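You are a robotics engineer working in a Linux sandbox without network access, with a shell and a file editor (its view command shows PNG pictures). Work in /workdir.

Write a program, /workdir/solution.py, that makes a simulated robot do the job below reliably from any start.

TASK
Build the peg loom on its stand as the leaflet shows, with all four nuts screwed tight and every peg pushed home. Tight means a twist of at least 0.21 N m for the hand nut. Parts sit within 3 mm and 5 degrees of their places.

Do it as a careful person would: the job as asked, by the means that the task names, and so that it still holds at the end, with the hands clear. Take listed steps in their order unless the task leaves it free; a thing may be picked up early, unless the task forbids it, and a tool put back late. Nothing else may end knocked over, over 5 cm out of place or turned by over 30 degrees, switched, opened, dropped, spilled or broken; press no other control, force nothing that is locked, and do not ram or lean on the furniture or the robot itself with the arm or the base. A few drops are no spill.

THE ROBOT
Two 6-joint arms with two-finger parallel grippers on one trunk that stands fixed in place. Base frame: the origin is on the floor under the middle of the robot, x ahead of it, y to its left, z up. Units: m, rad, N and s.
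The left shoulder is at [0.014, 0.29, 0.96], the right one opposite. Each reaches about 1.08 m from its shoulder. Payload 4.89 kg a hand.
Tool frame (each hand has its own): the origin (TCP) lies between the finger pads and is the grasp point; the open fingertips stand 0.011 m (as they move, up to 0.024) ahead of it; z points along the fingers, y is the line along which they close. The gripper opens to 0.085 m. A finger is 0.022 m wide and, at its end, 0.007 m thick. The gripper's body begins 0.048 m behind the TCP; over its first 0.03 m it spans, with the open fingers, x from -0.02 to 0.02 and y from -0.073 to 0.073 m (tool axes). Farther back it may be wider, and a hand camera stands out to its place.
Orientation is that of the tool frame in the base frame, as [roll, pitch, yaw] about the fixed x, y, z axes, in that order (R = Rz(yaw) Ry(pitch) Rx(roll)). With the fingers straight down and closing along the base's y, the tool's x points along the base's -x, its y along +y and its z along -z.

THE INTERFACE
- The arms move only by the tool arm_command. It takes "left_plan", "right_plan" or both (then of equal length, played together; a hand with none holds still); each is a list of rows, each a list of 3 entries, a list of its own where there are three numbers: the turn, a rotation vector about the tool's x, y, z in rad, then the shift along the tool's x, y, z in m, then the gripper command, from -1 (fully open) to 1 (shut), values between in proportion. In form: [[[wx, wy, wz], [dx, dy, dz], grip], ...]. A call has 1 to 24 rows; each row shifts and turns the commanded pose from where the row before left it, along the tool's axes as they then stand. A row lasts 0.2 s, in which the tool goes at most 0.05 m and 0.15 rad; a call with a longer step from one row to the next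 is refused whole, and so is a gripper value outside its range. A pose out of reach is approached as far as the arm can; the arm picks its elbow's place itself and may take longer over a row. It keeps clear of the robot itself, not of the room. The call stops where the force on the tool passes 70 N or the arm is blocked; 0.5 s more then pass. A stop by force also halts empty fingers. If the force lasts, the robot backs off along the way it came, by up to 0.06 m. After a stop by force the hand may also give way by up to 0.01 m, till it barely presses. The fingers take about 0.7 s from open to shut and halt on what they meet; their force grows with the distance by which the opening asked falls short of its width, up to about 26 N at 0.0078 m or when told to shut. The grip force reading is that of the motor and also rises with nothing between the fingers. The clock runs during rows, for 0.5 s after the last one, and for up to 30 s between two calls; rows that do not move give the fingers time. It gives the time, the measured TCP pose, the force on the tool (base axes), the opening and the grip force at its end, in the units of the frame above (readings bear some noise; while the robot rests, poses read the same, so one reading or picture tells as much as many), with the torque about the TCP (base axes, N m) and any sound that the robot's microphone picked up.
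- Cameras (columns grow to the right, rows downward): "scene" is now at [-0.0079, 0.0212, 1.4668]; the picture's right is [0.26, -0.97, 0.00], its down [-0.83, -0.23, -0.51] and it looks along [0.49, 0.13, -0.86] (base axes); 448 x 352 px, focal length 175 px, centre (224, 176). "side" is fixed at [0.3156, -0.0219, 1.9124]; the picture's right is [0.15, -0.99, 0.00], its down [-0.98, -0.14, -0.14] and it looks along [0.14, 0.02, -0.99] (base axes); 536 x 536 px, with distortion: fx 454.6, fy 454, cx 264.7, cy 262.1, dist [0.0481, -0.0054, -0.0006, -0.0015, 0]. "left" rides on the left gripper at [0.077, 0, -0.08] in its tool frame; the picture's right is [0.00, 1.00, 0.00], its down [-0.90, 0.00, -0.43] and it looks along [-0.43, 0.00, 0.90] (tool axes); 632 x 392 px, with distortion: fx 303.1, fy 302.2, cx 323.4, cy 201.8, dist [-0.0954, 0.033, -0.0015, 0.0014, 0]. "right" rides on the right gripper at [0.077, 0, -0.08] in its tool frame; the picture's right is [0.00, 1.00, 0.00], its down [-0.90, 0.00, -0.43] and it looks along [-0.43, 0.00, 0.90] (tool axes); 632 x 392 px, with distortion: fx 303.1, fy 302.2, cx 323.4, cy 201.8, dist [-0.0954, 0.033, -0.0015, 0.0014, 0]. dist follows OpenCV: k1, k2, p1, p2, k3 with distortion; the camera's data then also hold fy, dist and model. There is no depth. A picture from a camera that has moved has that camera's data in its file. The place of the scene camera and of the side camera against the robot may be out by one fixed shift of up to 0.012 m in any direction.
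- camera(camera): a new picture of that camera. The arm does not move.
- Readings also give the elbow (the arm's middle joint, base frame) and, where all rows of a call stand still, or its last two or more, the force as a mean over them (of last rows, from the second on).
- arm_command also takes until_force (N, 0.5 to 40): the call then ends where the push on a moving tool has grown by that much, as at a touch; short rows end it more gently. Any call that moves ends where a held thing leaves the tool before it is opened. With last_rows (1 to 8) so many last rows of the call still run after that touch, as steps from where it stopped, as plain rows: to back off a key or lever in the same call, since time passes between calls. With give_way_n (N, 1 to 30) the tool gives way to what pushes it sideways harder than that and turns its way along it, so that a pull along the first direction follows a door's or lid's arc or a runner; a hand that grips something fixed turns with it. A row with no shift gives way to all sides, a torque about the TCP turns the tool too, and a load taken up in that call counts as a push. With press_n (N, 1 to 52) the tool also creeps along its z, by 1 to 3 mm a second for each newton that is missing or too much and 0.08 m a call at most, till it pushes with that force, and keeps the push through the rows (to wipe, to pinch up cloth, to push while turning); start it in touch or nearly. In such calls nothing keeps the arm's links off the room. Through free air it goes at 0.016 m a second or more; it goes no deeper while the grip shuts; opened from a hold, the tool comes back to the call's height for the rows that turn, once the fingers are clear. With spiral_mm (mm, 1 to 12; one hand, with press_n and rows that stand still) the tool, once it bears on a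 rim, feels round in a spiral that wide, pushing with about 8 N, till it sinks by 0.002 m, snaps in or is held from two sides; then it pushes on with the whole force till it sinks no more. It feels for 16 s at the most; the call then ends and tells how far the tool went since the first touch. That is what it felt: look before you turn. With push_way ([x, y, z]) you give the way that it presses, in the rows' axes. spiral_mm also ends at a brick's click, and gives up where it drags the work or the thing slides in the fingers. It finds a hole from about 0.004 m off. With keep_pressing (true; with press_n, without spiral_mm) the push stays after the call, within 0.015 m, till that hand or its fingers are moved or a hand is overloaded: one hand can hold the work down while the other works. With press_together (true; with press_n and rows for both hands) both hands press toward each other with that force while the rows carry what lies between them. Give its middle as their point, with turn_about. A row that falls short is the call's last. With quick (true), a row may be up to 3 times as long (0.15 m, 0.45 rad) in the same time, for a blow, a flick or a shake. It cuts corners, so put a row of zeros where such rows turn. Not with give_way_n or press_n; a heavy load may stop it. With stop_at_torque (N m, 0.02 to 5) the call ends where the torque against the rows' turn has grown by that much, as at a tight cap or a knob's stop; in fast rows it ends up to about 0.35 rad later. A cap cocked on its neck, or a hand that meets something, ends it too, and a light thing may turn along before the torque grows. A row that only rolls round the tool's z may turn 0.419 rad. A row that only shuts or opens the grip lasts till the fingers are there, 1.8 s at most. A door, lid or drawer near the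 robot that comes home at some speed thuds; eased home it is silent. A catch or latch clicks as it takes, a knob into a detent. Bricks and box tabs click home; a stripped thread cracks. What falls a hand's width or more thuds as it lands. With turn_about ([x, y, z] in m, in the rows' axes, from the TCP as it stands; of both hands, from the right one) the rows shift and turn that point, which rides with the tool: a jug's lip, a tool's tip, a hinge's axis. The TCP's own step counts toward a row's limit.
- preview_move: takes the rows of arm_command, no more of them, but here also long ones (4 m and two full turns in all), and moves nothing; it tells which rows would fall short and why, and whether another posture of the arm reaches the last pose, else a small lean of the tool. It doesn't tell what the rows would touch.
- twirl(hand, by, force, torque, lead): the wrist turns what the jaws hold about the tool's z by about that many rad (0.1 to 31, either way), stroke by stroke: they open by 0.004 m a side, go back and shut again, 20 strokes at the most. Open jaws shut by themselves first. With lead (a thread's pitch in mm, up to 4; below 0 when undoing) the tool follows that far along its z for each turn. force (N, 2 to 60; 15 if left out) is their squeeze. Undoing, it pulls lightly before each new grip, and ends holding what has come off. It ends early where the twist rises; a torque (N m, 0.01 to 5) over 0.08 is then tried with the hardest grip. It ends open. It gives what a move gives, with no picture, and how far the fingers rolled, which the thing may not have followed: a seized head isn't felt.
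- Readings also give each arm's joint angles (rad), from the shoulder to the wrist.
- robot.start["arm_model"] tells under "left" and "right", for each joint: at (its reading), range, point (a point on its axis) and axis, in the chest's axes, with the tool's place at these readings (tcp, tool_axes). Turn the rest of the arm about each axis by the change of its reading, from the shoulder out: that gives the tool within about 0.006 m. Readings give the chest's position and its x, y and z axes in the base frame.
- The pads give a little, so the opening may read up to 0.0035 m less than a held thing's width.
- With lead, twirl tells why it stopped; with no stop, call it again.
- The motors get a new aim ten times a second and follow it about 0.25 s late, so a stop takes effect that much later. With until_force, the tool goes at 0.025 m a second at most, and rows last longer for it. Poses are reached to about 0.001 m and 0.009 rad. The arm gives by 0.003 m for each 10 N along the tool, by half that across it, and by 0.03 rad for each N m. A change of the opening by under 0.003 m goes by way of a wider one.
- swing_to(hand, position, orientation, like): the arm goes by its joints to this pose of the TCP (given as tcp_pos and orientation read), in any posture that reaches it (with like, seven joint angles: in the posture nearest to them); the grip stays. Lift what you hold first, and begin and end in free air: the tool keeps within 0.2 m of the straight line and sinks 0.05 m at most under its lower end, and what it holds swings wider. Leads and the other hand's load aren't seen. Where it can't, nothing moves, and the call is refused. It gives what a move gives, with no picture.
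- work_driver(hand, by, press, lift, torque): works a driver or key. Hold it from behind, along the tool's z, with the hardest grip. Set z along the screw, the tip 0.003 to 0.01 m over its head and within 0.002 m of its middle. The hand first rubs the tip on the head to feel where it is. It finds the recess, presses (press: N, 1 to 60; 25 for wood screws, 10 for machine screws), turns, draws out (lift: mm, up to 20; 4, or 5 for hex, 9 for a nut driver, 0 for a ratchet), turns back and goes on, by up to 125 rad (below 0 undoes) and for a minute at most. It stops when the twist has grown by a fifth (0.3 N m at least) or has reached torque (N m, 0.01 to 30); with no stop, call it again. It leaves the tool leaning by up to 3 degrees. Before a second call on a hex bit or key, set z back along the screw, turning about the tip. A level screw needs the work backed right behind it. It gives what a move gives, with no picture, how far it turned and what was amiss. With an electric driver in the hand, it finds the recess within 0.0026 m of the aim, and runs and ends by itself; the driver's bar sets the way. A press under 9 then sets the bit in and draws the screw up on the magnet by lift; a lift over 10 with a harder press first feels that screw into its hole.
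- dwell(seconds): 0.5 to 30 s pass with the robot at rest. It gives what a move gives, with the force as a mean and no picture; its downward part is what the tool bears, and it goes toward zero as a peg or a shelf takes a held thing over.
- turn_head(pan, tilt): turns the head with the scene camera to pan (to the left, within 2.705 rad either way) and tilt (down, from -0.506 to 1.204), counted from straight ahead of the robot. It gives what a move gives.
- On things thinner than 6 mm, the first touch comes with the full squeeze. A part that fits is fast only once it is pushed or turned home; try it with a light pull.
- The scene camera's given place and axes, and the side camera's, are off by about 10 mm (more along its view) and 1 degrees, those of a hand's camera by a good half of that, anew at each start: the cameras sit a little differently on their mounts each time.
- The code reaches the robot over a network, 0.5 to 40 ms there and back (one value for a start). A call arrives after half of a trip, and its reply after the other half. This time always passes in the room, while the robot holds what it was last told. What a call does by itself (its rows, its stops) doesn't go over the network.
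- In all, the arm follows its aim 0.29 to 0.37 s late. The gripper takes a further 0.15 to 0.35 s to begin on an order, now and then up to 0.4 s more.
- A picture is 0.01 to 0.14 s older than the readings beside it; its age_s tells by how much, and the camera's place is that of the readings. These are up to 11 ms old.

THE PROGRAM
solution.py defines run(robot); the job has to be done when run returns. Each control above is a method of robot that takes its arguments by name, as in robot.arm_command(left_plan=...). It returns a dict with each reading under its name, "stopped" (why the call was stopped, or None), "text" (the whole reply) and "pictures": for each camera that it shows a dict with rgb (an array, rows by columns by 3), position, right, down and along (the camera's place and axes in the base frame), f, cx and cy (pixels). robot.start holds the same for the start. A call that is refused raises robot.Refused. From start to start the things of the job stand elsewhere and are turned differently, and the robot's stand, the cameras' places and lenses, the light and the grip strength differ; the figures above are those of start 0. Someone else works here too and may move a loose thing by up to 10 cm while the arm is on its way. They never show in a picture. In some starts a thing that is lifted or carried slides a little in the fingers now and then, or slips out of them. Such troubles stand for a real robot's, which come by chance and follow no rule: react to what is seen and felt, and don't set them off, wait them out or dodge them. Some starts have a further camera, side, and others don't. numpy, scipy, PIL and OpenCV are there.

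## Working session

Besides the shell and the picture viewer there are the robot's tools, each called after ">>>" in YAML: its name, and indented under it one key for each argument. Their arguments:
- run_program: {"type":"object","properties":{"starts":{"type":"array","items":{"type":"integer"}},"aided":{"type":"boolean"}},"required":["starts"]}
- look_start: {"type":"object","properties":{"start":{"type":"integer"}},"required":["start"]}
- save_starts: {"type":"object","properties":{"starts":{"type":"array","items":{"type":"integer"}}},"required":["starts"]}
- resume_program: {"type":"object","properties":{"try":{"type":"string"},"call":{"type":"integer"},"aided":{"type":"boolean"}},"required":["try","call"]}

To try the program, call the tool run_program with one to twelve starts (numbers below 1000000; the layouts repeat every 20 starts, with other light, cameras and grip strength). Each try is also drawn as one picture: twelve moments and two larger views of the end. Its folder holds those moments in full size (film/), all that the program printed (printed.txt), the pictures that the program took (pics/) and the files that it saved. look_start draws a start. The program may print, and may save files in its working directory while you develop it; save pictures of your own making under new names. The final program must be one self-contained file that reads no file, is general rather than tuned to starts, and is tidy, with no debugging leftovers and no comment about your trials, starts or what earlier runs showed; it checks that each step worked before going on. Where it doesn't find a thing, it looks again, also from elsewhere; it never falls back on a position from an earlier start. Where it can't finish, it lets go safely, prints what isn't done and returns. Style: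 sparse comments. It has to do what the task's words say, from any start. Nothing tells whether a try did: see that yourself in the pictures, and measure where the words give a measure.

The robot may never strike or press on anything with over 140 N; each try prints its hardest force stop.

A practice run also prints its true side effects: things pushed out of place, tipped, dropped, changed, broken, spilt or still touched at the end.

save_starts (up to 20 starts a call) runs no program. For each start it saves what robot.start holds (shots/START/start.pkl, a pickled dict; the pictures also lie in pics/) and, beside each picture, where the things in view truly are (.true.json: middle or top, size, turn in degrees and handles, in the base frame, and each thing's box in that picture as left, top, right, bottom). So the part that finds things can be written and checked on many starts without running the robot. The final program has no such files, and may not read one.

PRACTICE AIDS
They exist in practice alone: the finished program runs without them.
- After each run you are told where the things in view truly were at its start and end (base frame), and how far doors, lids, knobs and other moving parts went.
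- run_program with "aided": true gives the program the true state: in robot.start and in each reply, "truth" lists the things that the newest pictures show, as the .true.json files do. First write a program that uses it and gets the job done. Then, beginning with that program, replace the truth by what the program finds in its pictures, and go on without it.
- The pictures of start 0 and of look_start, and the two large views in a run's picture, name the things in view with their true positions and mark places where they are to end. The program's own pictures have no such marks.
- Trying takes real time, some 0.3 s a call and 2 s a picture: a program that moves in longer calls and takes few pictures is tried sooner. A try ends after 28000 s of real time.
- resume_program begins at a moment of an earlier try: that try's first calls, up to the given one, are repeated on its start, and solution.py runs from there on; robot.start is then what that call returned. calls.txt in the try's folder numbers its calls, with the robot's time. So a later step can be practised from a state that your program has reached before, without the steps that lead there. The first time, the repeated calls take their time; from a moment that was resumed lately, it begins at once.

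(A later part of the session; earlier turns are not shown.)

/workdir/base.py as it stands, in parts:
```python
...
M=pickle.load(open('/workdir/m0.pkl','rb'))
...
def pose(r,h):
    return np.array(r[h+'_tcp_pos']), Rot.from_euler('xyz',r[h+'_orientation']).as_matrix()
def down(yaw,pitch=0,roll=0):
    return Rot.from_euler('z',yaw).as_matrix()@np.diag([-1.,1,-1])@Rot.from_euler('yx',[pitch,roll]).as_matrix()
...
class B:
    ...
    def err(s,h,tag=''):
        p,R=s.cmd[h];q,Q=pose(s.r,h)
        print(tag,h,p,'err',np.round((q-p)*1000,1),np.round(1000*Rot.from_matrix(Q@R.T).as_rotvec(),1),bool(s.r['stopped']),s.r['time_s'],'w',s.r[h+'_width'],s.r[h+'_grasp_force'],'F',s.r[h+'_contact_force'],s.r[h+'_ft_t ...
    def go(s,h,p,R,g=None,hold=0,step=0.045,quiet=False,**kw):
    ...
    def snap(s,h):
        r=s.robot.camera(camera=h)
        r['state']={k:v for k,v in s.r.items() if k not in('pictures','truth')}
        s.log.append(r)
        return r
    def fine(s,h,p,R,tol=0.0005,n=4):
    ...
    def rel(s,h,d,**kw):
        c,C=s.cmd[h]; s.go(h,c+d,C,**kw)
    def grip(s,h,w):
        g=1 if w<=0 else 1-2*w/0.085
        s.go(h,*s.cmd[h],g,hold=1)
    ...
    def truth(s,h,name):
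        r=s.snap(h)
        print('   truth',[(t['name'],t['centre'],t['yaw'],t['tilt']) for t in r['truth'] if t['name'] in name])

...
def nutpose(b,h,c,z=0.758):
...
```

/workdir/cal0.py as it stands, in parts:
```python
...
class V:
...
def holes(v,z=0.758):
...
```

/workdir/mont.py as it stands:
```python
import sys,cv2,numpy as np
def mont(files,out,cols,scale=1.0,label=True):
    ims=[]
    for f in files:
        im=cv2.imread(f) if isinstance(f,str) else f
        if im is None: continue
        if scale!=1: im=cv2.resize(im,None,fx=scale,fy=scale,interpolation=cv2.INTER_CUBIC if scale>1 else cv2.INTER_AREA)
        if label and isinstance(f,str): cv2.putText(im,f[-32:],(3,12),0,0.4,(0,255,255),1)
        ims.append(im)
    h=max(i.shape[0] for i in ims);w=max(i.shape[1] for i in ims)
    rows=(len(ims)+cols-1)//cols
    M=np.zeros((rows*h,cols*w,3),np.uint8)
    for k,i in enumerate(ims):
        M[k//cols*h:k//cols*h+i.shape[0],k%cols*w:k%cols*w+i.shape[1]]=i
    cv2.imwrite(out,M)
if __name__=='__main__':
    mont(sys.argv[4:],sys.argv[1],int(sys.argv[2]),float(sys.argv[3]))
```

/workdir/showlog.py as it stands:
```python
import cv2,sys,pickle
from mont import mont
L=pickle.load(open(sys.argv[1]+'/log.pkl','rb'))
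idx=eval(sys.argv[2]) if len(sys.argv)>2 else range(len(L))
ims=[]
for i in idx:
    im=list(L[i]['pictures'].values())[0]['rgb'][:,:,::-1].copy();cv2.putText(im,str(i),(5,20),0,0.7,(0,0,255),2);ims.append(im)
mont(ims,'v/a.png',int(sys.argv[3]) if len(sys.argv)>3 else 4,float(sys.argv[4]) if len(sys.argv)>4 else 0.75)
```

View /workdir/v/l15.png

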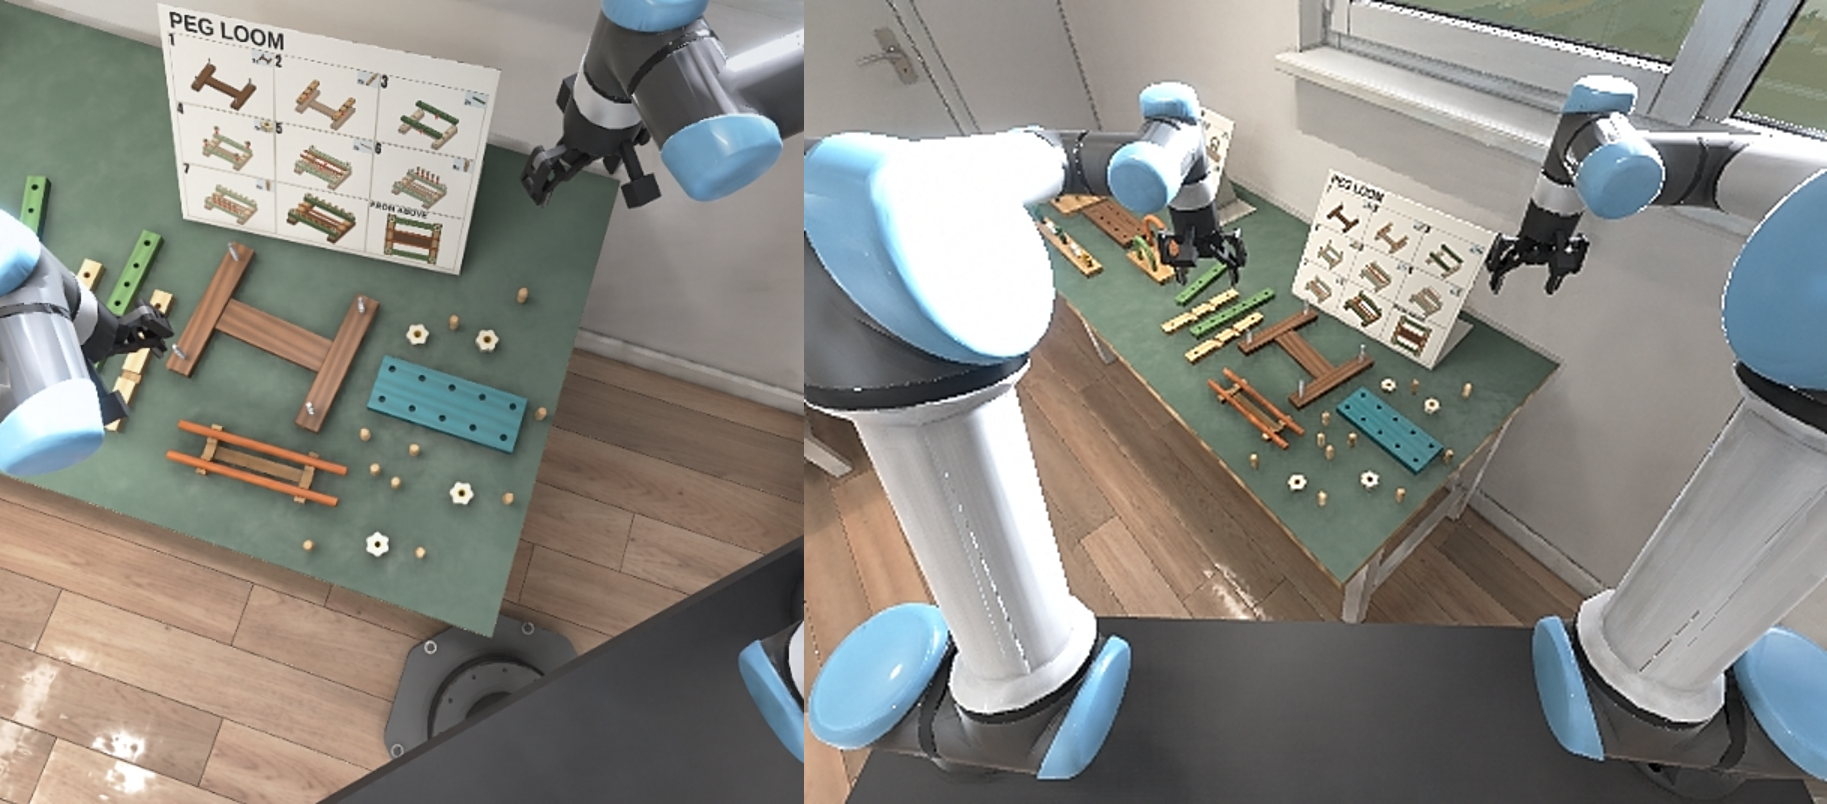

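View /workdir/runs/009_start0/film.png

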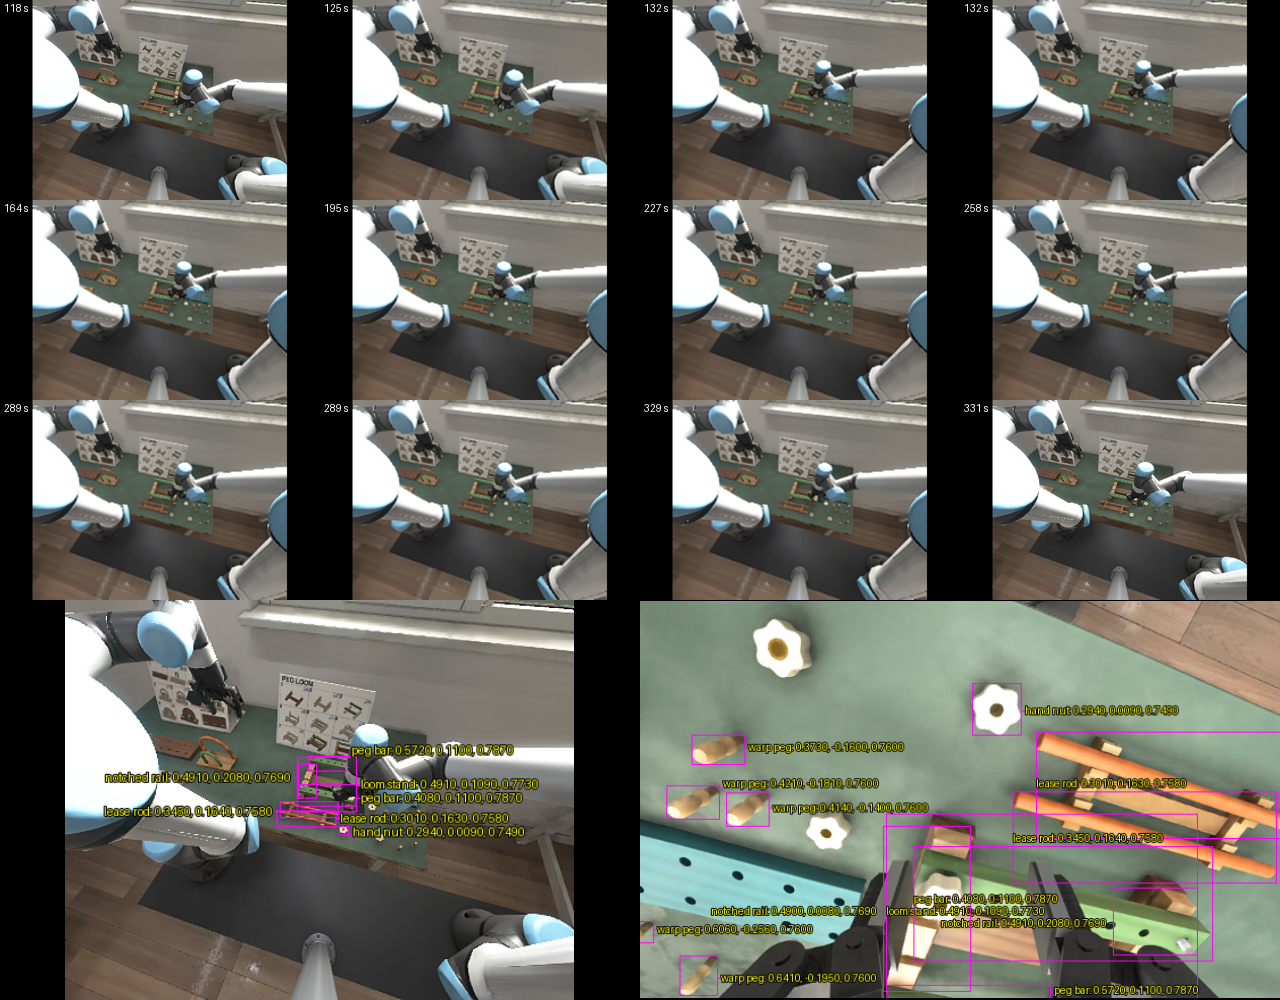

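```bash
cd /workdir; tail -1 runs/009_start0/calls.txt; cat >> base.py <<'E'
def loom(b,h,S=np.array([0.491,0.109]),yaw=0):
    v=V(b.snap(h)['pictures'][h],M[h])
    H=np.array([x[1][:2] for x in holes(v,0.796)])
    mod=np.array([[sx*0.082,k*0.031] for sx in(-1,1) for k in range(-2,3)])
    A=[];Bq=[]
    for q in H:
        d=np.linalg.norm(mod+S-q,axis=1)
        if d.min()<0.008: A.append(mod[d.argmin()]);Bq.append(q)
    A=np.array(A)@[1,1j];Bq=np.array(Bq)@[1,1j]
    r=((Bq-Bq.mean())*np.conj(A-A.mean())).sum();r/=abs(r);t=Bq.mean()-r*A.mean()
    print('loom',t,np.degrees(np.angle(r)),len(A),np.abs(r*A+t-Bq).max())
    return (lambda x,y:np.array([(t+r*(x+1j*y)).real,(t+r*(x+1j*y)).imag])),np.angle(r)
E
cat base.py > solution.py; cat >> solution.py <<'E'
def main(b,robot):
    h='right'
    b.go(h,[0.47,0.11,0.90],down(0),g=0,hold=2); L,ly=loom(b,h)
    b.go(h,[0.42,-0.0825,0.86],down(0),hold=2)
    c,ph=nutpose(b,h,[0.4198,-0.0825])
    b.go(h,[*c,0.80],down(0),hold=1); b.fine(h,[*c,0.80],down(0))
    b.rel(h,[0,0,-0.033],step=0.008,hold=1)
    b.grip(h,0)
    z=pose(b.r,h)[0][2]; off=c-pose(b.r,h)[0][:2]; print('off',off)
    b.rel(h,[0,0,0.09],step=0.015,hold=1); b.snap(h)
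    if b.r[h+'_width']<0.01: raise RuntimeError('drop')
    stud=L(-0.082,0.1)
    t=stud-[off[0],0]
    b.go(h,[*t,0.85],down(0)); b.snap(h)
    zt=z+0.065+0.003
    b.go(h,[*t,zt],down(0),step=0.015,hold=1); b.fine(h,[*t,zt],down(0))
    b.rel(h,[0,0,-0.012],step=0.001,until_force=4); b.snap(h)
    print('height',pose(b.r,h)[0][2]-z, b.r["right joints allow a turn about the tool's z of"])
    def stroke(a,**kw):
        n=int(np.ceil(abs(a)/0.41)); dz=0.00125*a/n/2/np.pi*(b.g[h]>0.3)
        t=time.time()
        b.r=robot.arm_command(**{h+'_plan':[[[0,0,a/n],[0,0,dz],b.g[h]]]*n},**kw); b.cmd[h]=pose(b.r,h); b.err(h,'stroke %.1f real %.1f'%(a,time.time()-t)); print(b.r[h+'_joint angles'][6],b.r['stopped'])
    stroke(1.5)
    for i in range(9):
        b.grip(h,0.042); stroke(-4.5); b.fine(h,[*stud,z+0.0633-0.00125*(1.5+4.5*i)/6.283],down(ly-1.5+4.5) if i==0 else pose(b.r,h)[1],n=2); b.grip(h,0); stroke(4.5,stop_at_torque=0.12)
        if b.r['stopped']: break
    b.truth(h,('loom stand',))
    for i in range(8):
        b.r=robot.arm_command(**{h+'_plan':[[[0,0,0.01],[0,0,0],1],[[0,0,0],[0,0,0],1]]}); print(b.r[h+'_ft_torque'],b.r[h+'_orientation'],b.r['stopped'])
        if abs(b.r[h+'_ft_torque'][2])>0.35: break
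    b.cmd[h]=pose(b.r,h)
    b.grip(h,0.045)
    b.rel(h,[0,0,0.06]); b.go(h,[0.47,0.11,0.90],down(0),g=0,hold=2); L,ly=loom(b,h)
E
```

```text
132 331.5 s camera
```

```bash
cd /workdir; sed -i 's/down(ly-1.5+4.5) if i==0 else pose(b.r,h)\[1\]/down(3.0)/' solution.py
```

```text
(no output)
```

>>> resume_program:
  try: "009_start0"
  call: 132
  aided: true

```text
start 0: the program ran to its end; ended at 462 s after 80 calls; force stops 0; side effects: none; picture: runs/010_start0/film.png
truly, at the start (base frame, m): loom stand middle [0.492, 0.11, 0.773], turned -90.0 degrees; notched rail middle [0.504, 0.284, 0.749], turned 168.0 degrees; peg bar middle [0.444, 0.354, 0.749], turned -2.0 degrees; lease rod middle [0.301, 0.163, 0.758], turned -89.0 degrees; warp peg middle [0.302, -0.248, 0.76], turned -75.0 degrees; warp peg middle [0.655, -0.158, 0.76], turned -60.0 degrees; warp peg middle [0.378, -0.239, 0.76], turned -24.0 degrees; warp peg middle [0.275, -0.198, 0.76], turned -45.0 degrees; warp peg middle [0.421, -0.181, 0.76], turned 166.0 degrees; notched rail middle [0.507, 0.426, 0.749], turned 2.0 degrees; peg bar middle [0.452, 0.495, 0.749], turned 10.0 degrees; lease rod middle [0.345, 0.164, 0.758], turned -89.0 degrees; warp peg middle [0.641, -0.195, 0.76], turned 171.0 degrees; warp peg middle [0.606, -0.256, 0.76], turned -65.0 degrees; warp peg middle [0.436, -0.255, 0.76], turned -75.0 degrees; warp peg middle [0.373, -0.16, 0.76], turned 7.0 degrees
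truly, at the end (base frame, m): loom stand middle [0.488, 0.108, 0.773], turned -91.0 degrees; notched rail middle [0.49, 0.207, 0.769], turned 179.0 degrees; peg bar middle [0.57, 0.107, 0.787], turned 89.0 degrees; lease rod middle [0.301, 0.163, 0.758], turned -89.0 degrees; warp peg middle [0.302, -0.248, 0.76], turned -75.0 degrees; warp peg middle [0.655, -0.158, 0.76], turned -60.0 degrees; warp peg middle [0.275, -0.198, 0.76], turned -45.0 degrees; notched rail middle [0.486, 0.007, 0.769], turned -1.0 degrees; peg bar middle [0.407, 0.109, 0.787], turned 89.0 degrees; lease rod middle [0.345, 0.164, 0.758], turned -89.0 degrees; warp peg middle [0.641, -0.195, 0.76], turned 171.0 degrees; warp peg middle [0.606, -0.256, 0.76], turned -65.0 degrees; warp peg middle [0.414, -0.14, 0.76], turned 28.0 degrees; hand nut middle [0.294, 0.009, 0.749], turned -90.0 degrees; hand nut middle [0.3, -0.127, 0.749], turned -107.0 degrees; hand nut middle [0.405, 0.009, 0.805], turned 152.0 degrees
.4078 0.2099 0.8246] err [ 0.  -0.5  0.6] [ 0.1  1.  -3. ] False 422.3 w 0.0313 25.9 F [1.2, -1.0, 0.1] [-0.07, -0.04, -0.01]
stroke 4.5 real 5.7 right [0.4082 0.2102 0.8242] err [0. 0. 0.] [0. 0. 0.] False 425.2 w 0.0313 25.7 F [-0.5, -4.0, 2.5] [-0.04, 0.02, 0.02]
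2.382 None
 right [0.4082 0.2102 0.8242] err [0. 0. 0.] [ 0. -0. -2.] False 427.1 w 0.0424 0.2 F [0.1, 0.0, 0.7] [0.04, 0.0, -0.01]
stroke -4.5 real 1.4 right [0.4073 0.2103 0.8242] err [0. 0. 0.] [0. 0. 0.] False 430.0 w 0.0424 0.0 F [0.4, -0.3, 0.2] [-0.01, 0.01, 0.0]
-2.121 None
   fine 1 [-0.4 -0.2 -0.5] [ 0.1 -2.   3.4]
 right [0.4082 0.2088 0.8242] err [0.7 1.3 0. ] [ 1.  -0.1 -2. ] False 433.8 w 0.0318 25.4 F [-0.2, 1.9, -0.5] [0.05, -0.02, 0.0]
stroke 4.5 real 5.3 right [0.4084 0.2102 0.8234] err [0. 0. 0.] [0. 0. 0.] False 436.6 w 0.0318 26.6 F [-3.5, 1.8, 2.5] [-0.03, -0.17, 0.01]
2.379 None
 right [0.4084 0.2102 0.8234] err [0. 0. 0.] [ 0.1 -2.  -0. ] False 438.5 w 0.0415 0.1 F [0.3, 0.2, 0.1] [0.02, 0.0, 0.01]
stroke -4.5 real 1.5 right [0.4097 0.21   0.8223] err [0. 0. 0.] [0. 0. 0.] False 441.4 w 0.0415 0.1 F [-0.1, -0.1, 0.4] [-0.02, 0.0, 0.0]
-2.122 None
   fine 1 [-0.2 -0.1 -0.6] [ 1.3 -2.2  5.4]
 right [0.4085 0.2096 0.8221] err [-0.1 -0.   0.1] [-0.5  0.9 -2.2] False 445.2 w 0.0315 26.7 F [0.0, -1.4, 0.7] [-0.07, 0.04, -0.02]
stroke 4.5 real 1.9 right [0.4082 0.2099 0.8222] err [0. 0. 0.] [0. 0. 0.] True 446.2 w 0.0307 25.1 F [-1.0, 0.9, -1.0] [0.01, -0.01, -0.04]
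-1.735 stopped in row 3 (right hand): the torque grew by the amount asked; the commanded pose is now the measured one
   truth [('loom stand', [0.489, 0.108, 0.773], -91.0, 0)]
[-0.02, 0.05, 0.11] [3.14, 0.001, -0.508] None
[-0.07, 0.01, 0.05] [3.14, 0.002, -0.515] None
[0.02, -0.07, 0.07] [3.138, 0.004, -0.524] None
[0.02, -0.01, 0.09] [3.14, 0.003, -0.534] None
[0.01, -0.01, 0.08] [3.14, 0.004, -0.545] None
[-0.02, -0.06, 0.08] [3.14, 0.004, -0.555] None
[-0.07, 0.0, 0.11] [3.14, 0.004, -0.564] None
[0.05, 0.01, 0.07] [3.138, 0.002, -0.576] None
 right [0.4076 0.2089 0.8221] err [-0.1  0.   0. ] [0. 0. 0.] False 456.3 w 0.0452 0.1 F [0.0, -0.3, 0.0] [0.02, -0.01, -0.01]
 right [0.4076 0.2089 0.8821] err [-1.7 -0.3  0.4] [ 1.7 -1.1 -0. ] False 457.4 w 0.0452 0.0 F [0.1, -0.1, 0.5] [0.02, -0.01, -0.02]
 right [0.47 0.11 0.9 ] err [ 0.4 -1.   0.7] [ 5.6 -4.  -1.6] False 462.2 w 0.042 0.0 F [0.1, -0.2, -1.0] [-0.02, -0.01, 0.01]
loom (0.4885180633402578+0.10777548201609362j) -0.8242023782095552 8 0.000931785314924715
```

```bash
cd /workdir; cut -c1-190 runs/010_start0/printed.txt
```

```text
 right [0.47 0.11 0.9 ] err [-3.7  0.5 -1.1] [ 1.6  3.  -1.6] False 333.4 w 0.0425 0.0 F [-0.2, -0.3, 0.6] [-0.01, 0.01, -0.01]
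loom (0.49034674221332464+0.10951671271059354j) -0.07541549179745746 8 0.00040844980613619704
 right [ 0.42   -0.0825  0.86  ] err [-5.7  0.4  0.7] [ 1.6  3.  -1.6] False 335.9 w 0.0425 0.1 F [0.5, -0.8, -0.6] [-0.02, -0.03, -0.01]
nut [ 0.4197 -0.0828] -12.429798428308773 0.00063524
 right [ 0.4197 -0.0828  0.8   ] err [-3.7  1.9 -0.3] [ 1.6  3.  -1.6] False 337.2 w 0.0425 0.0 F [0.1, 0.7, -0.7] [-0.01, -0.01, 0.01]
   fine 1 [-0.1 -0.   0.1] [-1.6 -3.   1.6]
 right [ 0.4227 -0.0843  0.7672] err [-3.5  0.4 -0.4] [ 1.6  3.  -1.6] False 340.2 w 0.0425 0.1 F [0.4, 0.2, -0.1] [0.0, 0.0, -0.03]
 right [ 0.4227 -0.0843  0.7672] err [-3.5  0.4 -0.3] [ 1.6  3.  -1.6] False 341.7 w 0.0312 25.6 F [0.8, -0.5, 0.7] [0.01, 0.02, -0.02]
off [0.0005 0.0011]
 right [ 0.4227 -0.0843  0.8572] err [-3.2  0.5 -0.5] [ 1.6  3.  -1.6] False 343.7 w 0.0312 26.2 F [-0.2, 0.1, 0.2] [0.01, 0.0, -0.02]
 right [0.4079 0.2096 0.85  ] err [1.4 0.5 0. ] [ 1.6  3.  -1.6] False 346.0 w 0.0312 25.4 F [0.8, -1.2, -0.8] [0.02, 0.0, -0.01]
 right [0.4079 0.2096 0.8349] err [-0.7  1.  -0.1] [ 1.6  3.  -1.6] False 347.3 w 0.0312 25.7 F [0.3, -0.4, -0.7] [0.01, 0.0, 0.0]
   fine 1 [ 0.4 -0.2  0.1] [-1.6 -3.   1.6]
 right [0.4085 0.2088 0.823 ] err [-2.2  0.3  7.1] [-0.6  3.   0.4] True 350.8 w 0.0312 26.0 F [0.9, 1.5, 0.6] [-0.07, 0.02, 0.03]
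   >> ["stopped in row 10 (right hand): the force on the tool changed by as much as was asked; the commanded pose now lies on the row's line, as far along as the tool got"]
height 0.06319999999999992 [2.094, -3.84]
stroke 1.5 real 2.2 right [0.4069 0.2098 0.8299] err [0. 0. 0.] [0. 0. 0.] False 352.3 w 0.0312 25.9 F [0.3, -0.5, -0.6] [-0.03, -0.02, 0.0]
2.379 None
 right [0.4069 0.2098 0.8299] err [0. 0. 0.] [0. 0. 0.] False 353.8 w 0.042 0.0 F [0.7, 0.3, 0.1] [-0.01, -0.03, 0.01]
stroke -4.5 real 1.5 right [0.4057 0.2101 0.8296] err [0. 0. 0.] [0. 0. 0.] False 356.6 w 0.042 0.0 F [-1.4, -0.4, -0.2] [0.01, 0.0, -0.03]
-2.115 None
   fine 1 [0.1 0.1 0.2] [ 0.1 -2.  -1.6]
 right [0.4078 0.2099 0.83  ] err [ 0.6 -0.7 -0.2] [-0.9  0.9  2. ] False 360.2 w 0.0321 25.6 F [0.3, -2.5, -0.3] [-0.08, 0.04, -0.01]
stroke 4.5 real 4.8 right [0.4081 0.2107 0.8289] err [0. 0. 0.] [0. 0. 0.] False 363.1 w 0.0321 25.3 F [-0.6, 2.0, -0.2] [0.04, 0.02, 0.03]
2.381 None
 right [0.4081 0.2107 0.8289] err [ 0.3 -1.2  0.6] [0. 0. 0.] False 365.2 w 0.0417 0.1 F [-0.8, 0.7, -0.4] [-0.01, 0.03, -0.03]
stroke -4.5 real 1.5 right [0.4084 0.2093 0.8286] err [0. 0. 0.] [0. 0. 0.] False 368.1 w 0.0417 0.0 F [-0.3, 0.4, 0.4] [0.03, -0.01, 0.02]
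-2.126 None
   fine 1 [-1.5  0.2  0.4] [-3.   4.5 -0.6]
 right [0.4088 0.209  0.8285] err [ 1.4 -0.   0.1] [ 0.9 -2.8 -2.1] False 371.7 w 0.0317 25.7 F [0.7, -1.4, -0.1] [-0.09, -0.04, -0.02]
stroke 4.5 real 5.3 right [0.4093 0.2103 0.8278] err [0. 0. 0.] [0. 0. 0.] False 374.6 w 0.0315 25.9 F [0.0, 1.9, -0.2] [-0.01, 0.01, 0.04]
2.379 None
 right [0.4093 0.2103 0.8278] err [ 0.1 -0.8 -0.3] [ 0. -0. -2.] False 376.1 w 0.0424 0.0 F [-0.2, -0.2, -0.4] [0.01, 0.01, -0.02]
stroke -4.5 real 1.7 right [0.4084 0.21   0.8279] err [0. 0. 0.] [0. 0. 0.] False 378.9 w 0.0424 0.1 F [0.5, 0.3, 0.1] [0.02, 0.03, 0.01]
-2.121 None
   fine 0 [ 0.1 -0.4  0.2] [-0.4  0.1  0.4]
 right [0.4084 0.21   0.8279] err [ 0.  -0.5  0.1] [-0.  0. -1.] False 380.6 w 0.0315 26.0 F [1.2, -2.2, 0.2] [-0.04, 0.01, -0.01]
stroke 4.5 real 4.8 right [0.4088 0.2088 0.8273] err [0. 0. 0.] [0. 0. 0.] False 383.5 w 0.0315 25.9 F [-0.5, -0.3, -0.8] [-0.01, -0.03, 0.01]
2.375 None
 right [0.4088 0.2088 0.8273] err [0.7 0.5 0.2] [ 1.   0.1 -2. ] False 384.9 w 0.0417 0.1 F [-0.2, 0.2, -0.4] [0.0, -0.01, 0.02]
stroke -4.5 real 1.9 right [0.4085 0.2097 0.8265] err [0. 0. 0.] [0. 0. 0.] False 387.8 w 0.0417 0.1 F [0.2, 0.5, -0.6] [0.01, -0.03, -0.03]
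-2.122 None
   fine 1 [-0.1 -0.2  0.4] [ 1.3 -2.2  3.4]
 right [0.4085 0.2096 0.8271] err [0.  0.6 1.1] [ 4.1 -0.6 -4. ] False 390.3 w 0.0318 26.3 F [-0.9, -0.4, 2.9] [0.0, 0.0, 0.0]
stroke 4.5 real 4.7 right [0.4093 0.2093 0.8271] err [0. 0. 0.] [0. 0. 0.] False 393.2 w 0.0318 26.0 F [0.0, -2.8, 6.4] [-0.08, 0.0, 0.04]
2.381 None
 right [0.4093 0.2093 0.8271] err [0.  0.  0.1] [ 1.   0.1 -3. ] False 395.1 w 0.042 0.0 F [0.7, 0.3, 0.5] [0.02, -0.04, -0.02]
stroke -4.5 real 1.5 right [0.4096 0.2096 0.826 ] err [0. 0. 0.] [0. 0. 0.] False 398.0 w 0.042 0.1 F [0.1, -0.2, -0.7] [0.02, 0.01, 0.0]
-2.126 None
   fine 1 [-0.2  0.2 -0.3] [-3.6  0.5 -0.6]
 right [0.4087 0.2096 0.8263] err [-0.   0.1  0.4] [ 2.  -0.3 -3. ] False 400.5 w 0.0313 25.3 F [0.2, 1.7, -0.2] [0.02, 0.01, 0.03]
stroke 4.5 real 5.1 right [0.408  0.2086 0.8259] err [0. 0. 0.] [0. 0. 0.] False 403.4 w 0.0313 25.9 F [-0.6, 0.0, 0.3] [-0.01, -0.02, 0.03]
2.379 None
 right [0.408  0.2086 0.8259] err [0. 0. 0.] [0. 0. 0.] False 404.9 w 0.0421 0.1 F [1.4, 0.1, 0.2] [0.0, 0.02, -0.02]
stroke -4.5 real 1.6 right [0.4087 0.2092 0.8259] err [0. 0. 0.] [0. 0. 0.] False 407.7 w 0.0421 0.1 F [0.5, -0.1, 0.8] [0.02, 0.0, 0.03]
-2.124 None
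   fine 1 [-0.1  0.8  0.2] [ 1.1 -3.2  3.4]
 right [0.4086 0.209  0.825 ] err [-0.3 -0.1  0.4] [-0.  0. -4.] False 411.3 w 0.0321 25.6 F [-0.4, 0.3, 0.1] [0.04, -0.01, -0.04]
stroke 4.5 real 4.9 right [0.4077 0.2097 0.8245] err [0. 0. 0.] [0. 0. 0.] False 414.2 w 0.0321 25.9 F [-0.3, 3.1, 1.8] [0.0, 0.0, 0.07]
2.381 None
 right [0.4077 0.2097 0.8245] err [ 0.5 -0.9 -1.1] [0. 0. 0.] False 415.9 w 0.0416 0.0 F [-0.8, -0.2, 0.0] [0.0, 0.01, -0.04]
stroke -4.5 real 1.4 right [0.4075 0.2083 0.8233] err [0. 0. 0.] [0. 0. 0.] False 418.7 w 0.0416 0.1 F [0.9, 0.9, 0.2] [0.03, 0.02, -0.01]
-2.122 None
   fine 1 [ 0.9 -0.3  0.3] [-1.9 -1.8  3.4]
 right [0.4078 0.2099 0.8246] err [ 0.  -0.5  0.6] [ 0.1  1.  -3. ] False 422.3 w 0.0313 25.9 F [1.2, -1.0, 0.1] [-0.07, -0.04, -0.01]
stroke 4.5 real 5.7 right [0.4082 0.2102 0.8242] err [0. 0. 0.] [0. 0. 0.] False 425.2 w 0.0313 25.7 F [-0.5, -4.0, 2.5] [-0.04, 0.02, 0.02]
2.382 None
 right [0.4082 0.2102 0.8242] err [0. 0. 0.] [ 0. -0. -2.] False 427.1 w 0.0424 0.2 F [0.1, 0.0, 0.7] [0.04, 0.0, -0.01]
stroke -4.5 real 1.4 right [0.4073 0.2103 0.8242] err [0. 0. 0.] [0. 0. 0.] False 430.0 w 0.0424 0.0 F [0.4, -0.3, 0.2] [-0.01, 0.01, 0.0]
-2.121 None
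   fine 1 [-0.4 -0.2 -0.5] [ 0.1 -2.   3.4]
 right [0.4082 0.2088 0.8242] err [0.7 1.3 0. ] [ 1.  -0.1 -2. ] False 433.8 w 0.0318 25.4 F [-0.2, 1.9, -0.5] [0.05, -0.02, 0.0]
stroke 4.5 real 5.3 right [0.4084 0.2102 0.8234] err [0. 0. 0.] [0. 0. 0.] False 436.6 w 0.0318 26.6 F [-3.5, 1.8, 2.5] [-0.03, -0.17, 0.01]
2.379 None
 right [0.4084 0.2102 0.8234] err [0. 0. 0.] [ 0.1 -2.  -0. ] False 438.5 w 0.0415 0.1 F [0.3, 0.2, 0.1] [0.02, 0.0, 0.01]
stroke -4.5 real 1.5 right [0.4097 0.21   0.8223] err [0. 0. 0.] [0. 0. 0.] False 441.4 w 0.0415 0.1 F [-0.1, -0.1, 0.4] [-0.02, 0.0, 0.0]
-2.122 None
   fine 1 [-0.2 -0.1 -0.6] [ 1.3 -2.2  5.4]
 right [0.4085 0.2096 0.8221] err [-0.1 -0.   0.1] [-0.5  0.9 -2.2] False 445.2 w 0.0315 26.7 F [0.0, -1.4, 0.7] [-0.07, 0.04, -0.02]
stroke 4.5 real 1.9 right [0.4082 0.2099 0.8222] err [0. 0. 0.] [0. 0. 0.] True 446.2 w 0.0307 25.1 F [-1.0, 0.9, -1.0] [0.01, -0.01, -0.04]
-1.735 stopped in row 3 (right hand): the torque grew by the amount asked; the commanded pose is now the measured one
   truth [('loom stand', [0.489, 0.108, 0.773], -91.0, 0)]
[-0.02, 0.05, 0.11] [3.14, 0.001, -0.508] None
[-0.07, 0.01, 0.05] [3.14, 0.002, -0.515] None
[0.02, -0.07, 0.07] [3.138, 0.004, -0.524] None
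[0.02, -0.01, 0.09] [3.14, 0.003, -0.534] None
[0.01, -0.01, 0.08] [3.14, 0.004, -0.545] None
[-0.02, -0.06, 0.08] [3.14, 0.004, -0.555] None
[-0.07, 0.0, 0.11] [3.14, 0.004, -0.564] None
[0.05, 0.01, 0.07] [3.138, 0.002, -0.576] None
 right [0.4076 0.2089 0.8221] err [-0.1  0.   0. ] [0. 0. 0.] False 456.3 w 0.0452 0.1 F [0.0, -0.3, 0.0] [0.02, -0.01, -0.01]
 right [0.4076 0.2089 0.8821] err [-1.7 -0.3  0.4] [ 1.7 -1.1 -0. ] False 457.4 w 0.0452 0.0 F [0.1, -0.1, 0.5] [0.02, -0.01, -0.02]
 right [0.47 0.11 0.9 ] err [ 0.4 -1.   0.7] [ 5.6 -4.  -1.6] False 462.2 w 0.042 0.0 F [0.1, -0.2, -1.0] [-0.02, -0.01, 0.01]
loom (0.4885180633402578+0.10777548201609362j) -0.8242023782095552 8 0.000931785314924715
```

```bash
cd /workdir; tail -1 runs/010_start0/calls.txt; cat base.py > solution.py; cat >> solution.py <<'E'
def main(b,robot):
    h='right'
    import builtins
    err=B.err; B.err=lambda *a,**k:None
    L,ly=loom(b,h,np.array([0.4885,0.1078]))
    stud=L(-0.082,0.1)
    b.go(h,[*stud,0.85],down(1.0),g=-0.1,hold=1); b.go(h,[*stud,0.8222],down(1.0),hold=1); b.fine(h,[*stud,0.8222],down(1.0))
    b.grip(h,0)
    for i in range(26):
        b.r=robot.arm_command(**{h+'_plan':[[[0,0,0.04],[0,0,0],1]]+[[[0,0,0],[0,0,0],1]]*2}); 
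        print(i,b.r[h+'_ft_torque'],b.r[h+'_orientation'][2],b.r[h+'_mean force'],b.r['stopped'],[l for l in b.r['text'].split('\n') if 'sound' in l or 'hear' in l])
        if i%4==3:
            v=V(b.snap(h)['pictures'][h],M[h]); H=sorted([x[1] for x in holes(v,0.796)],key=lambda p:p[1]); print(np.array(H)[:,:2].ravel())
    b.cmd[h]=pose(b.r,h)
    b.grip(h,0.045)
    b.rel(h,[0,0,0.06]); b.go(h,[0.47,0.11,0.90],down(0),g=0,hold=2); L,ly=loom(b,h,np.array([0.4885,0.1078]))
E
```

```text
212 462.2 s camera
```

>>> resume_program:
  try: "010_start0"
  call: 212

```text
start 0: the program ran to its end; ended at 514 s after 44 calls; force stops 0; side effects: none; picture: runs/011_start0/film.png
truly, at the start (base frame, m): loom stand middle [0.492, 0.11, 0.773], turned -90.0 degrees; notched rail middle [0.504, 0.284, 0.749], turned 168.0 degrees; peg bar middle [0.444, 0.354, 0.749], turned -2.0 degrees; lease rod middle [0.301, 0.163, 0.758], turned -89.0 degrees; warp peg middle [0.302, -0.248, 0.76], turned -75.0 degrees; warp peg middle [0.655, -0.158, 0.76], turned -60.0 degrees; warp peg middle [0.378, -0.239, 0.76], turned -24.0 degrees; warp peg middle [0.275, -0.198, 0.76], turned -45.0 degrees; warp peg middle [0.421, -0.181, 0.76], turned 166.0 degrees; notched rail middle [0.507, 0.426, 0.749], turned 2.0 degrees; peg bar middle [0.452, 0.495, 0.749], turned 10.0 degrees; lease rod middle [0.345, 0.164, 0.758], turned -89.0 degrees; warp peg middle [0.641, -0.195, 0.76], turned 171.0 degrees; warp peg middle [0.606, -0.256, 0.76], turned -65.0 degrees; warp peg middle [0.436, -0.255, 0.76], turned -75.0 degrees; warp peg middle [0.373, -0.16, 0.76], turned 7.0 degrees
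truly, at the end (base frame, m): loom stand middle [0.483, 0.104, 0.773], turned -94.0 degrees; notched rail middle [0.49, 0.204, 0.769], turned 176.0 degrees; peg bar middle [0.564, 0.099, 0.787], turned 86.0 degrees; lease rod middle [0.301, 0.163, 0.758], turned -89.0 degrees; warp peg middle [0.655, -0.158, 0.76], turned -60.0 degrees; warp peg middle [0.275, -0.198, 0.76], turned -45.0 degrees; warp peg middle [0.421, -0.181, 0.76], turned 166.0 degrees; notched rail middle [0.475, 0.004, 0.769], turned -4.0 degrees; peg bar middle [0.402, 0.111, 0.787], turned 86.0 degrees; lease rod middle [0.345, 0.164, 0.758], turned -89.0 degrees; warp peg middle [0.641, -0.195, 0.76], turned 171.0 degrees; warp peg middle [0.606, -0.256, 0.76], turned -65.0 degrees; warp peg middle [0.414, -0.14, 0.76], turned 28.0 degrees; hand nut middle [0.294, 0.009, 0.749], turned -90.0 degrees; hand nut middle [0.3, -0.127, 0.749], turned -107.0 degrees; hand nut middle [0.394, 0.01, 0.805], turned 149.0 degrees
loom (0.48912472798901807+0.10765405171378792j) -1.0254736865532228 8 0.0010179952481386531
   fine 3 [-0.2 -0.5  0.4] [ 0.9  1.3 -0.6]
0 [0.08, -0.02, 0.08] -2.176 [-0.24, 2.16, 0.17] None []
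1 [0.21, 0.23, 0.02] -2.218 [-0.32, 0.46, 0.24] None []
2 [-0.14, -0.31, 0.18] -2.257 [1.62, 0.6, 0.58] None []
3 [-0.15, -0.31, 0.13] -2.299 [0.46, -0.34, 0.5] None []
[0.4071 0.1086 0.5696 0.1374 0.4076 0.1395 0.5703 0.1683 0.4081 0.1704 0.4185 0.2199]
4 [-0.28, -0.24, 0.24] -2.333 [0.51, -1.06, 0.63] None []
5 [0.12, -0.02, 0.18] -2.374 [0.25, -0.03, 0.39] None []
6 [0.04, -0.08, 0.22] -2.414 [0.69, -0.19, 0.37] None []
7 [0.12, 0.26, 0.24] -2.452 [0.82, -0.3, 0.45] None []
[0.4063 0.0784 0.407  0.1092 0.5698 0.1373 0.4076 0.1401 0.4083 0.1709 0.4206 0.2186]
8 [-0.14, 0.05, 0.4] -2.492 [1.08, 0.38, 0.15] None []
9 [-0.14, -0.03, 0.36] -2.529 [0.82, -0.04, 0.23] None []
10 [-0.05, 0.0, 0.35] -2.567 [3.12, 0.54, 0.29] None []
11 [0.07, 0.18, 0.35] -2.608 [0.63, 0.17, 0.42] None []
[0.4047 0.0785 0.5676 0.105  0.4056 0.1093 0.4065 0.1401 0.4075 0.1709 0.4216 0.2166]
12 [-0.15, -0.07, 0.53] -2.644 [1.8, 0.74, 0.19] None []
13 [0.11, 0.07, 0.52] -2.688 [0.88, 0.81, 0.34] None []
14 [0.09, -0.08, 0.54] -2.726 [1.02, 0.84, 0.16] None []
15 [-0.18, 0.02, 0.51] -2.77 [2.6, 1.53, 0.1] None []
[0.5629 0.0699 0.4011 0.0796 0.4031 0.1103 0.405  0.141  0.4069 0.1718 0.4237 0.2153]
16 [-0.02, -0.01, 0.37] -2.808 [0.92, 3.27, -0.14] None []
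17 [0.01, -0.01, 0.34] -2.848 [-0.93, 0.11, 0.27] None []
18 [0.11, -0.03, 0.29] -2.894 [0.11, -0.12, 0.15] None []
19 [0.0, 0.04, 0.32] -2.932 [0.41, 0.71, 0.1] None []
[0.4003 0.0796 0.4025 0.1104 0.4048 0.1411 0.407  0.1719 0.4251 0.2129]
20 [0.2, 0.03, 0.25] -2.972 [1.09, 0.15, -0.05] None []
21 [0.16, 0.03, 0.29] -3.009 [1.39, -0.14, -0.01] None []
22 [0.24, 0.09, 0.21] -3.049 [1.21, 0.43, -0.01] None []
23 [0.19, 0.03, 0.09] -3.089 [0.85, 0.45, -0.4] None []
[0.3999 0.0796 0.4024 0.1103 0.4048 0.1411 0.4073 0.172  0.4262 0.2106]
24 [-0.04, -0.01, 0.23] -3.131 [0.93, 0.15, 0.06] None []
25 [0.21, 0.09, 0.19] 3.112 [1.33, -0.35, 0.0] None []
loom (0.4834713539085653+0.10438621852168598j) -4.135036187505958 4 0.0001269047039347313
```

```bash
cd /workdir; python3 - <<'E'
import pickle
L=pickle.load(open('runs/011_start0/log.pkl','rb'))
for l in L: s=l['state'];print(s['right_width'],s['right_grasp_force'],s['right_tcp_pos'],s['text'].split('\n')[-2:])
E
python3 showlog.py runs/011_start0 "range(0,8)"
```

```text
0.0424 0.1 [0.4687, 0.1081, 0.9014] ['taken']
0.0307 25.4 [0.409, 0.2097, 0.8217] ['chest axes: [[1.0, 0.0, 0.0], [0.0, 1.0, 0.0], [0.0, 0.0, 1.0]]', 'head pan, tilt: [0.265, 1.038]']
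0.0307 26.0 [0.4096, 0.2101, 0.8213] ['chest axes: [[1.0, 0.0, 0.0], [0.0, 1.0, 0.0], [0.0, 0.0, 1.0]]', 'head pan, tilt: [0.265, 1.038]']
0.0307 26.2 [0.4093, 0.2097, 0.8211] ['chest axes: [[1.0, 0.0, 0.0], [0.0, 1.0, 0.0], [0.0, 0.0, 1.0]]', 'head pan, tilt: [0.265, 1.038]']
0.0313 26.1 [0.4097, 0.2101, 0.821] ['chest axes: [[1.0, 0.0, -0.0001], [0.0, 1.0, 0.0], [0.0001, 0.0, 1.0]]', 'head pan, tilt: [0.265, 1.038]']
0.0316 26.0 [0.4099, 0.21, 0.8206] ['chest axes: [[1.0, 0.0, -0.0001], [0.0, 1.0, 0.0], [0.0001, 0.0, 1.0]]', 'head pan, tilt: [0.265, 1.038]']
0.0317 26.0 [0.4097, 0.2099, 0.8217] ['chest axes: [[1.0, 0.0, -0.0001], [0.0, 1.0, 0.0], [0.0001, 0.0, 1.0]]', 'head pan, tilt: [0.265, 1.038]']
0.0424 0.1 [0.4695, 0.1079, 0.9008] ['chest axes: [[1.0, 0.0, 0.0], [0.0, 1.0, 0.0], [0.0, 0.0, 1.0]]', 'head pan, tilt: [0.265, 1.038]']
```

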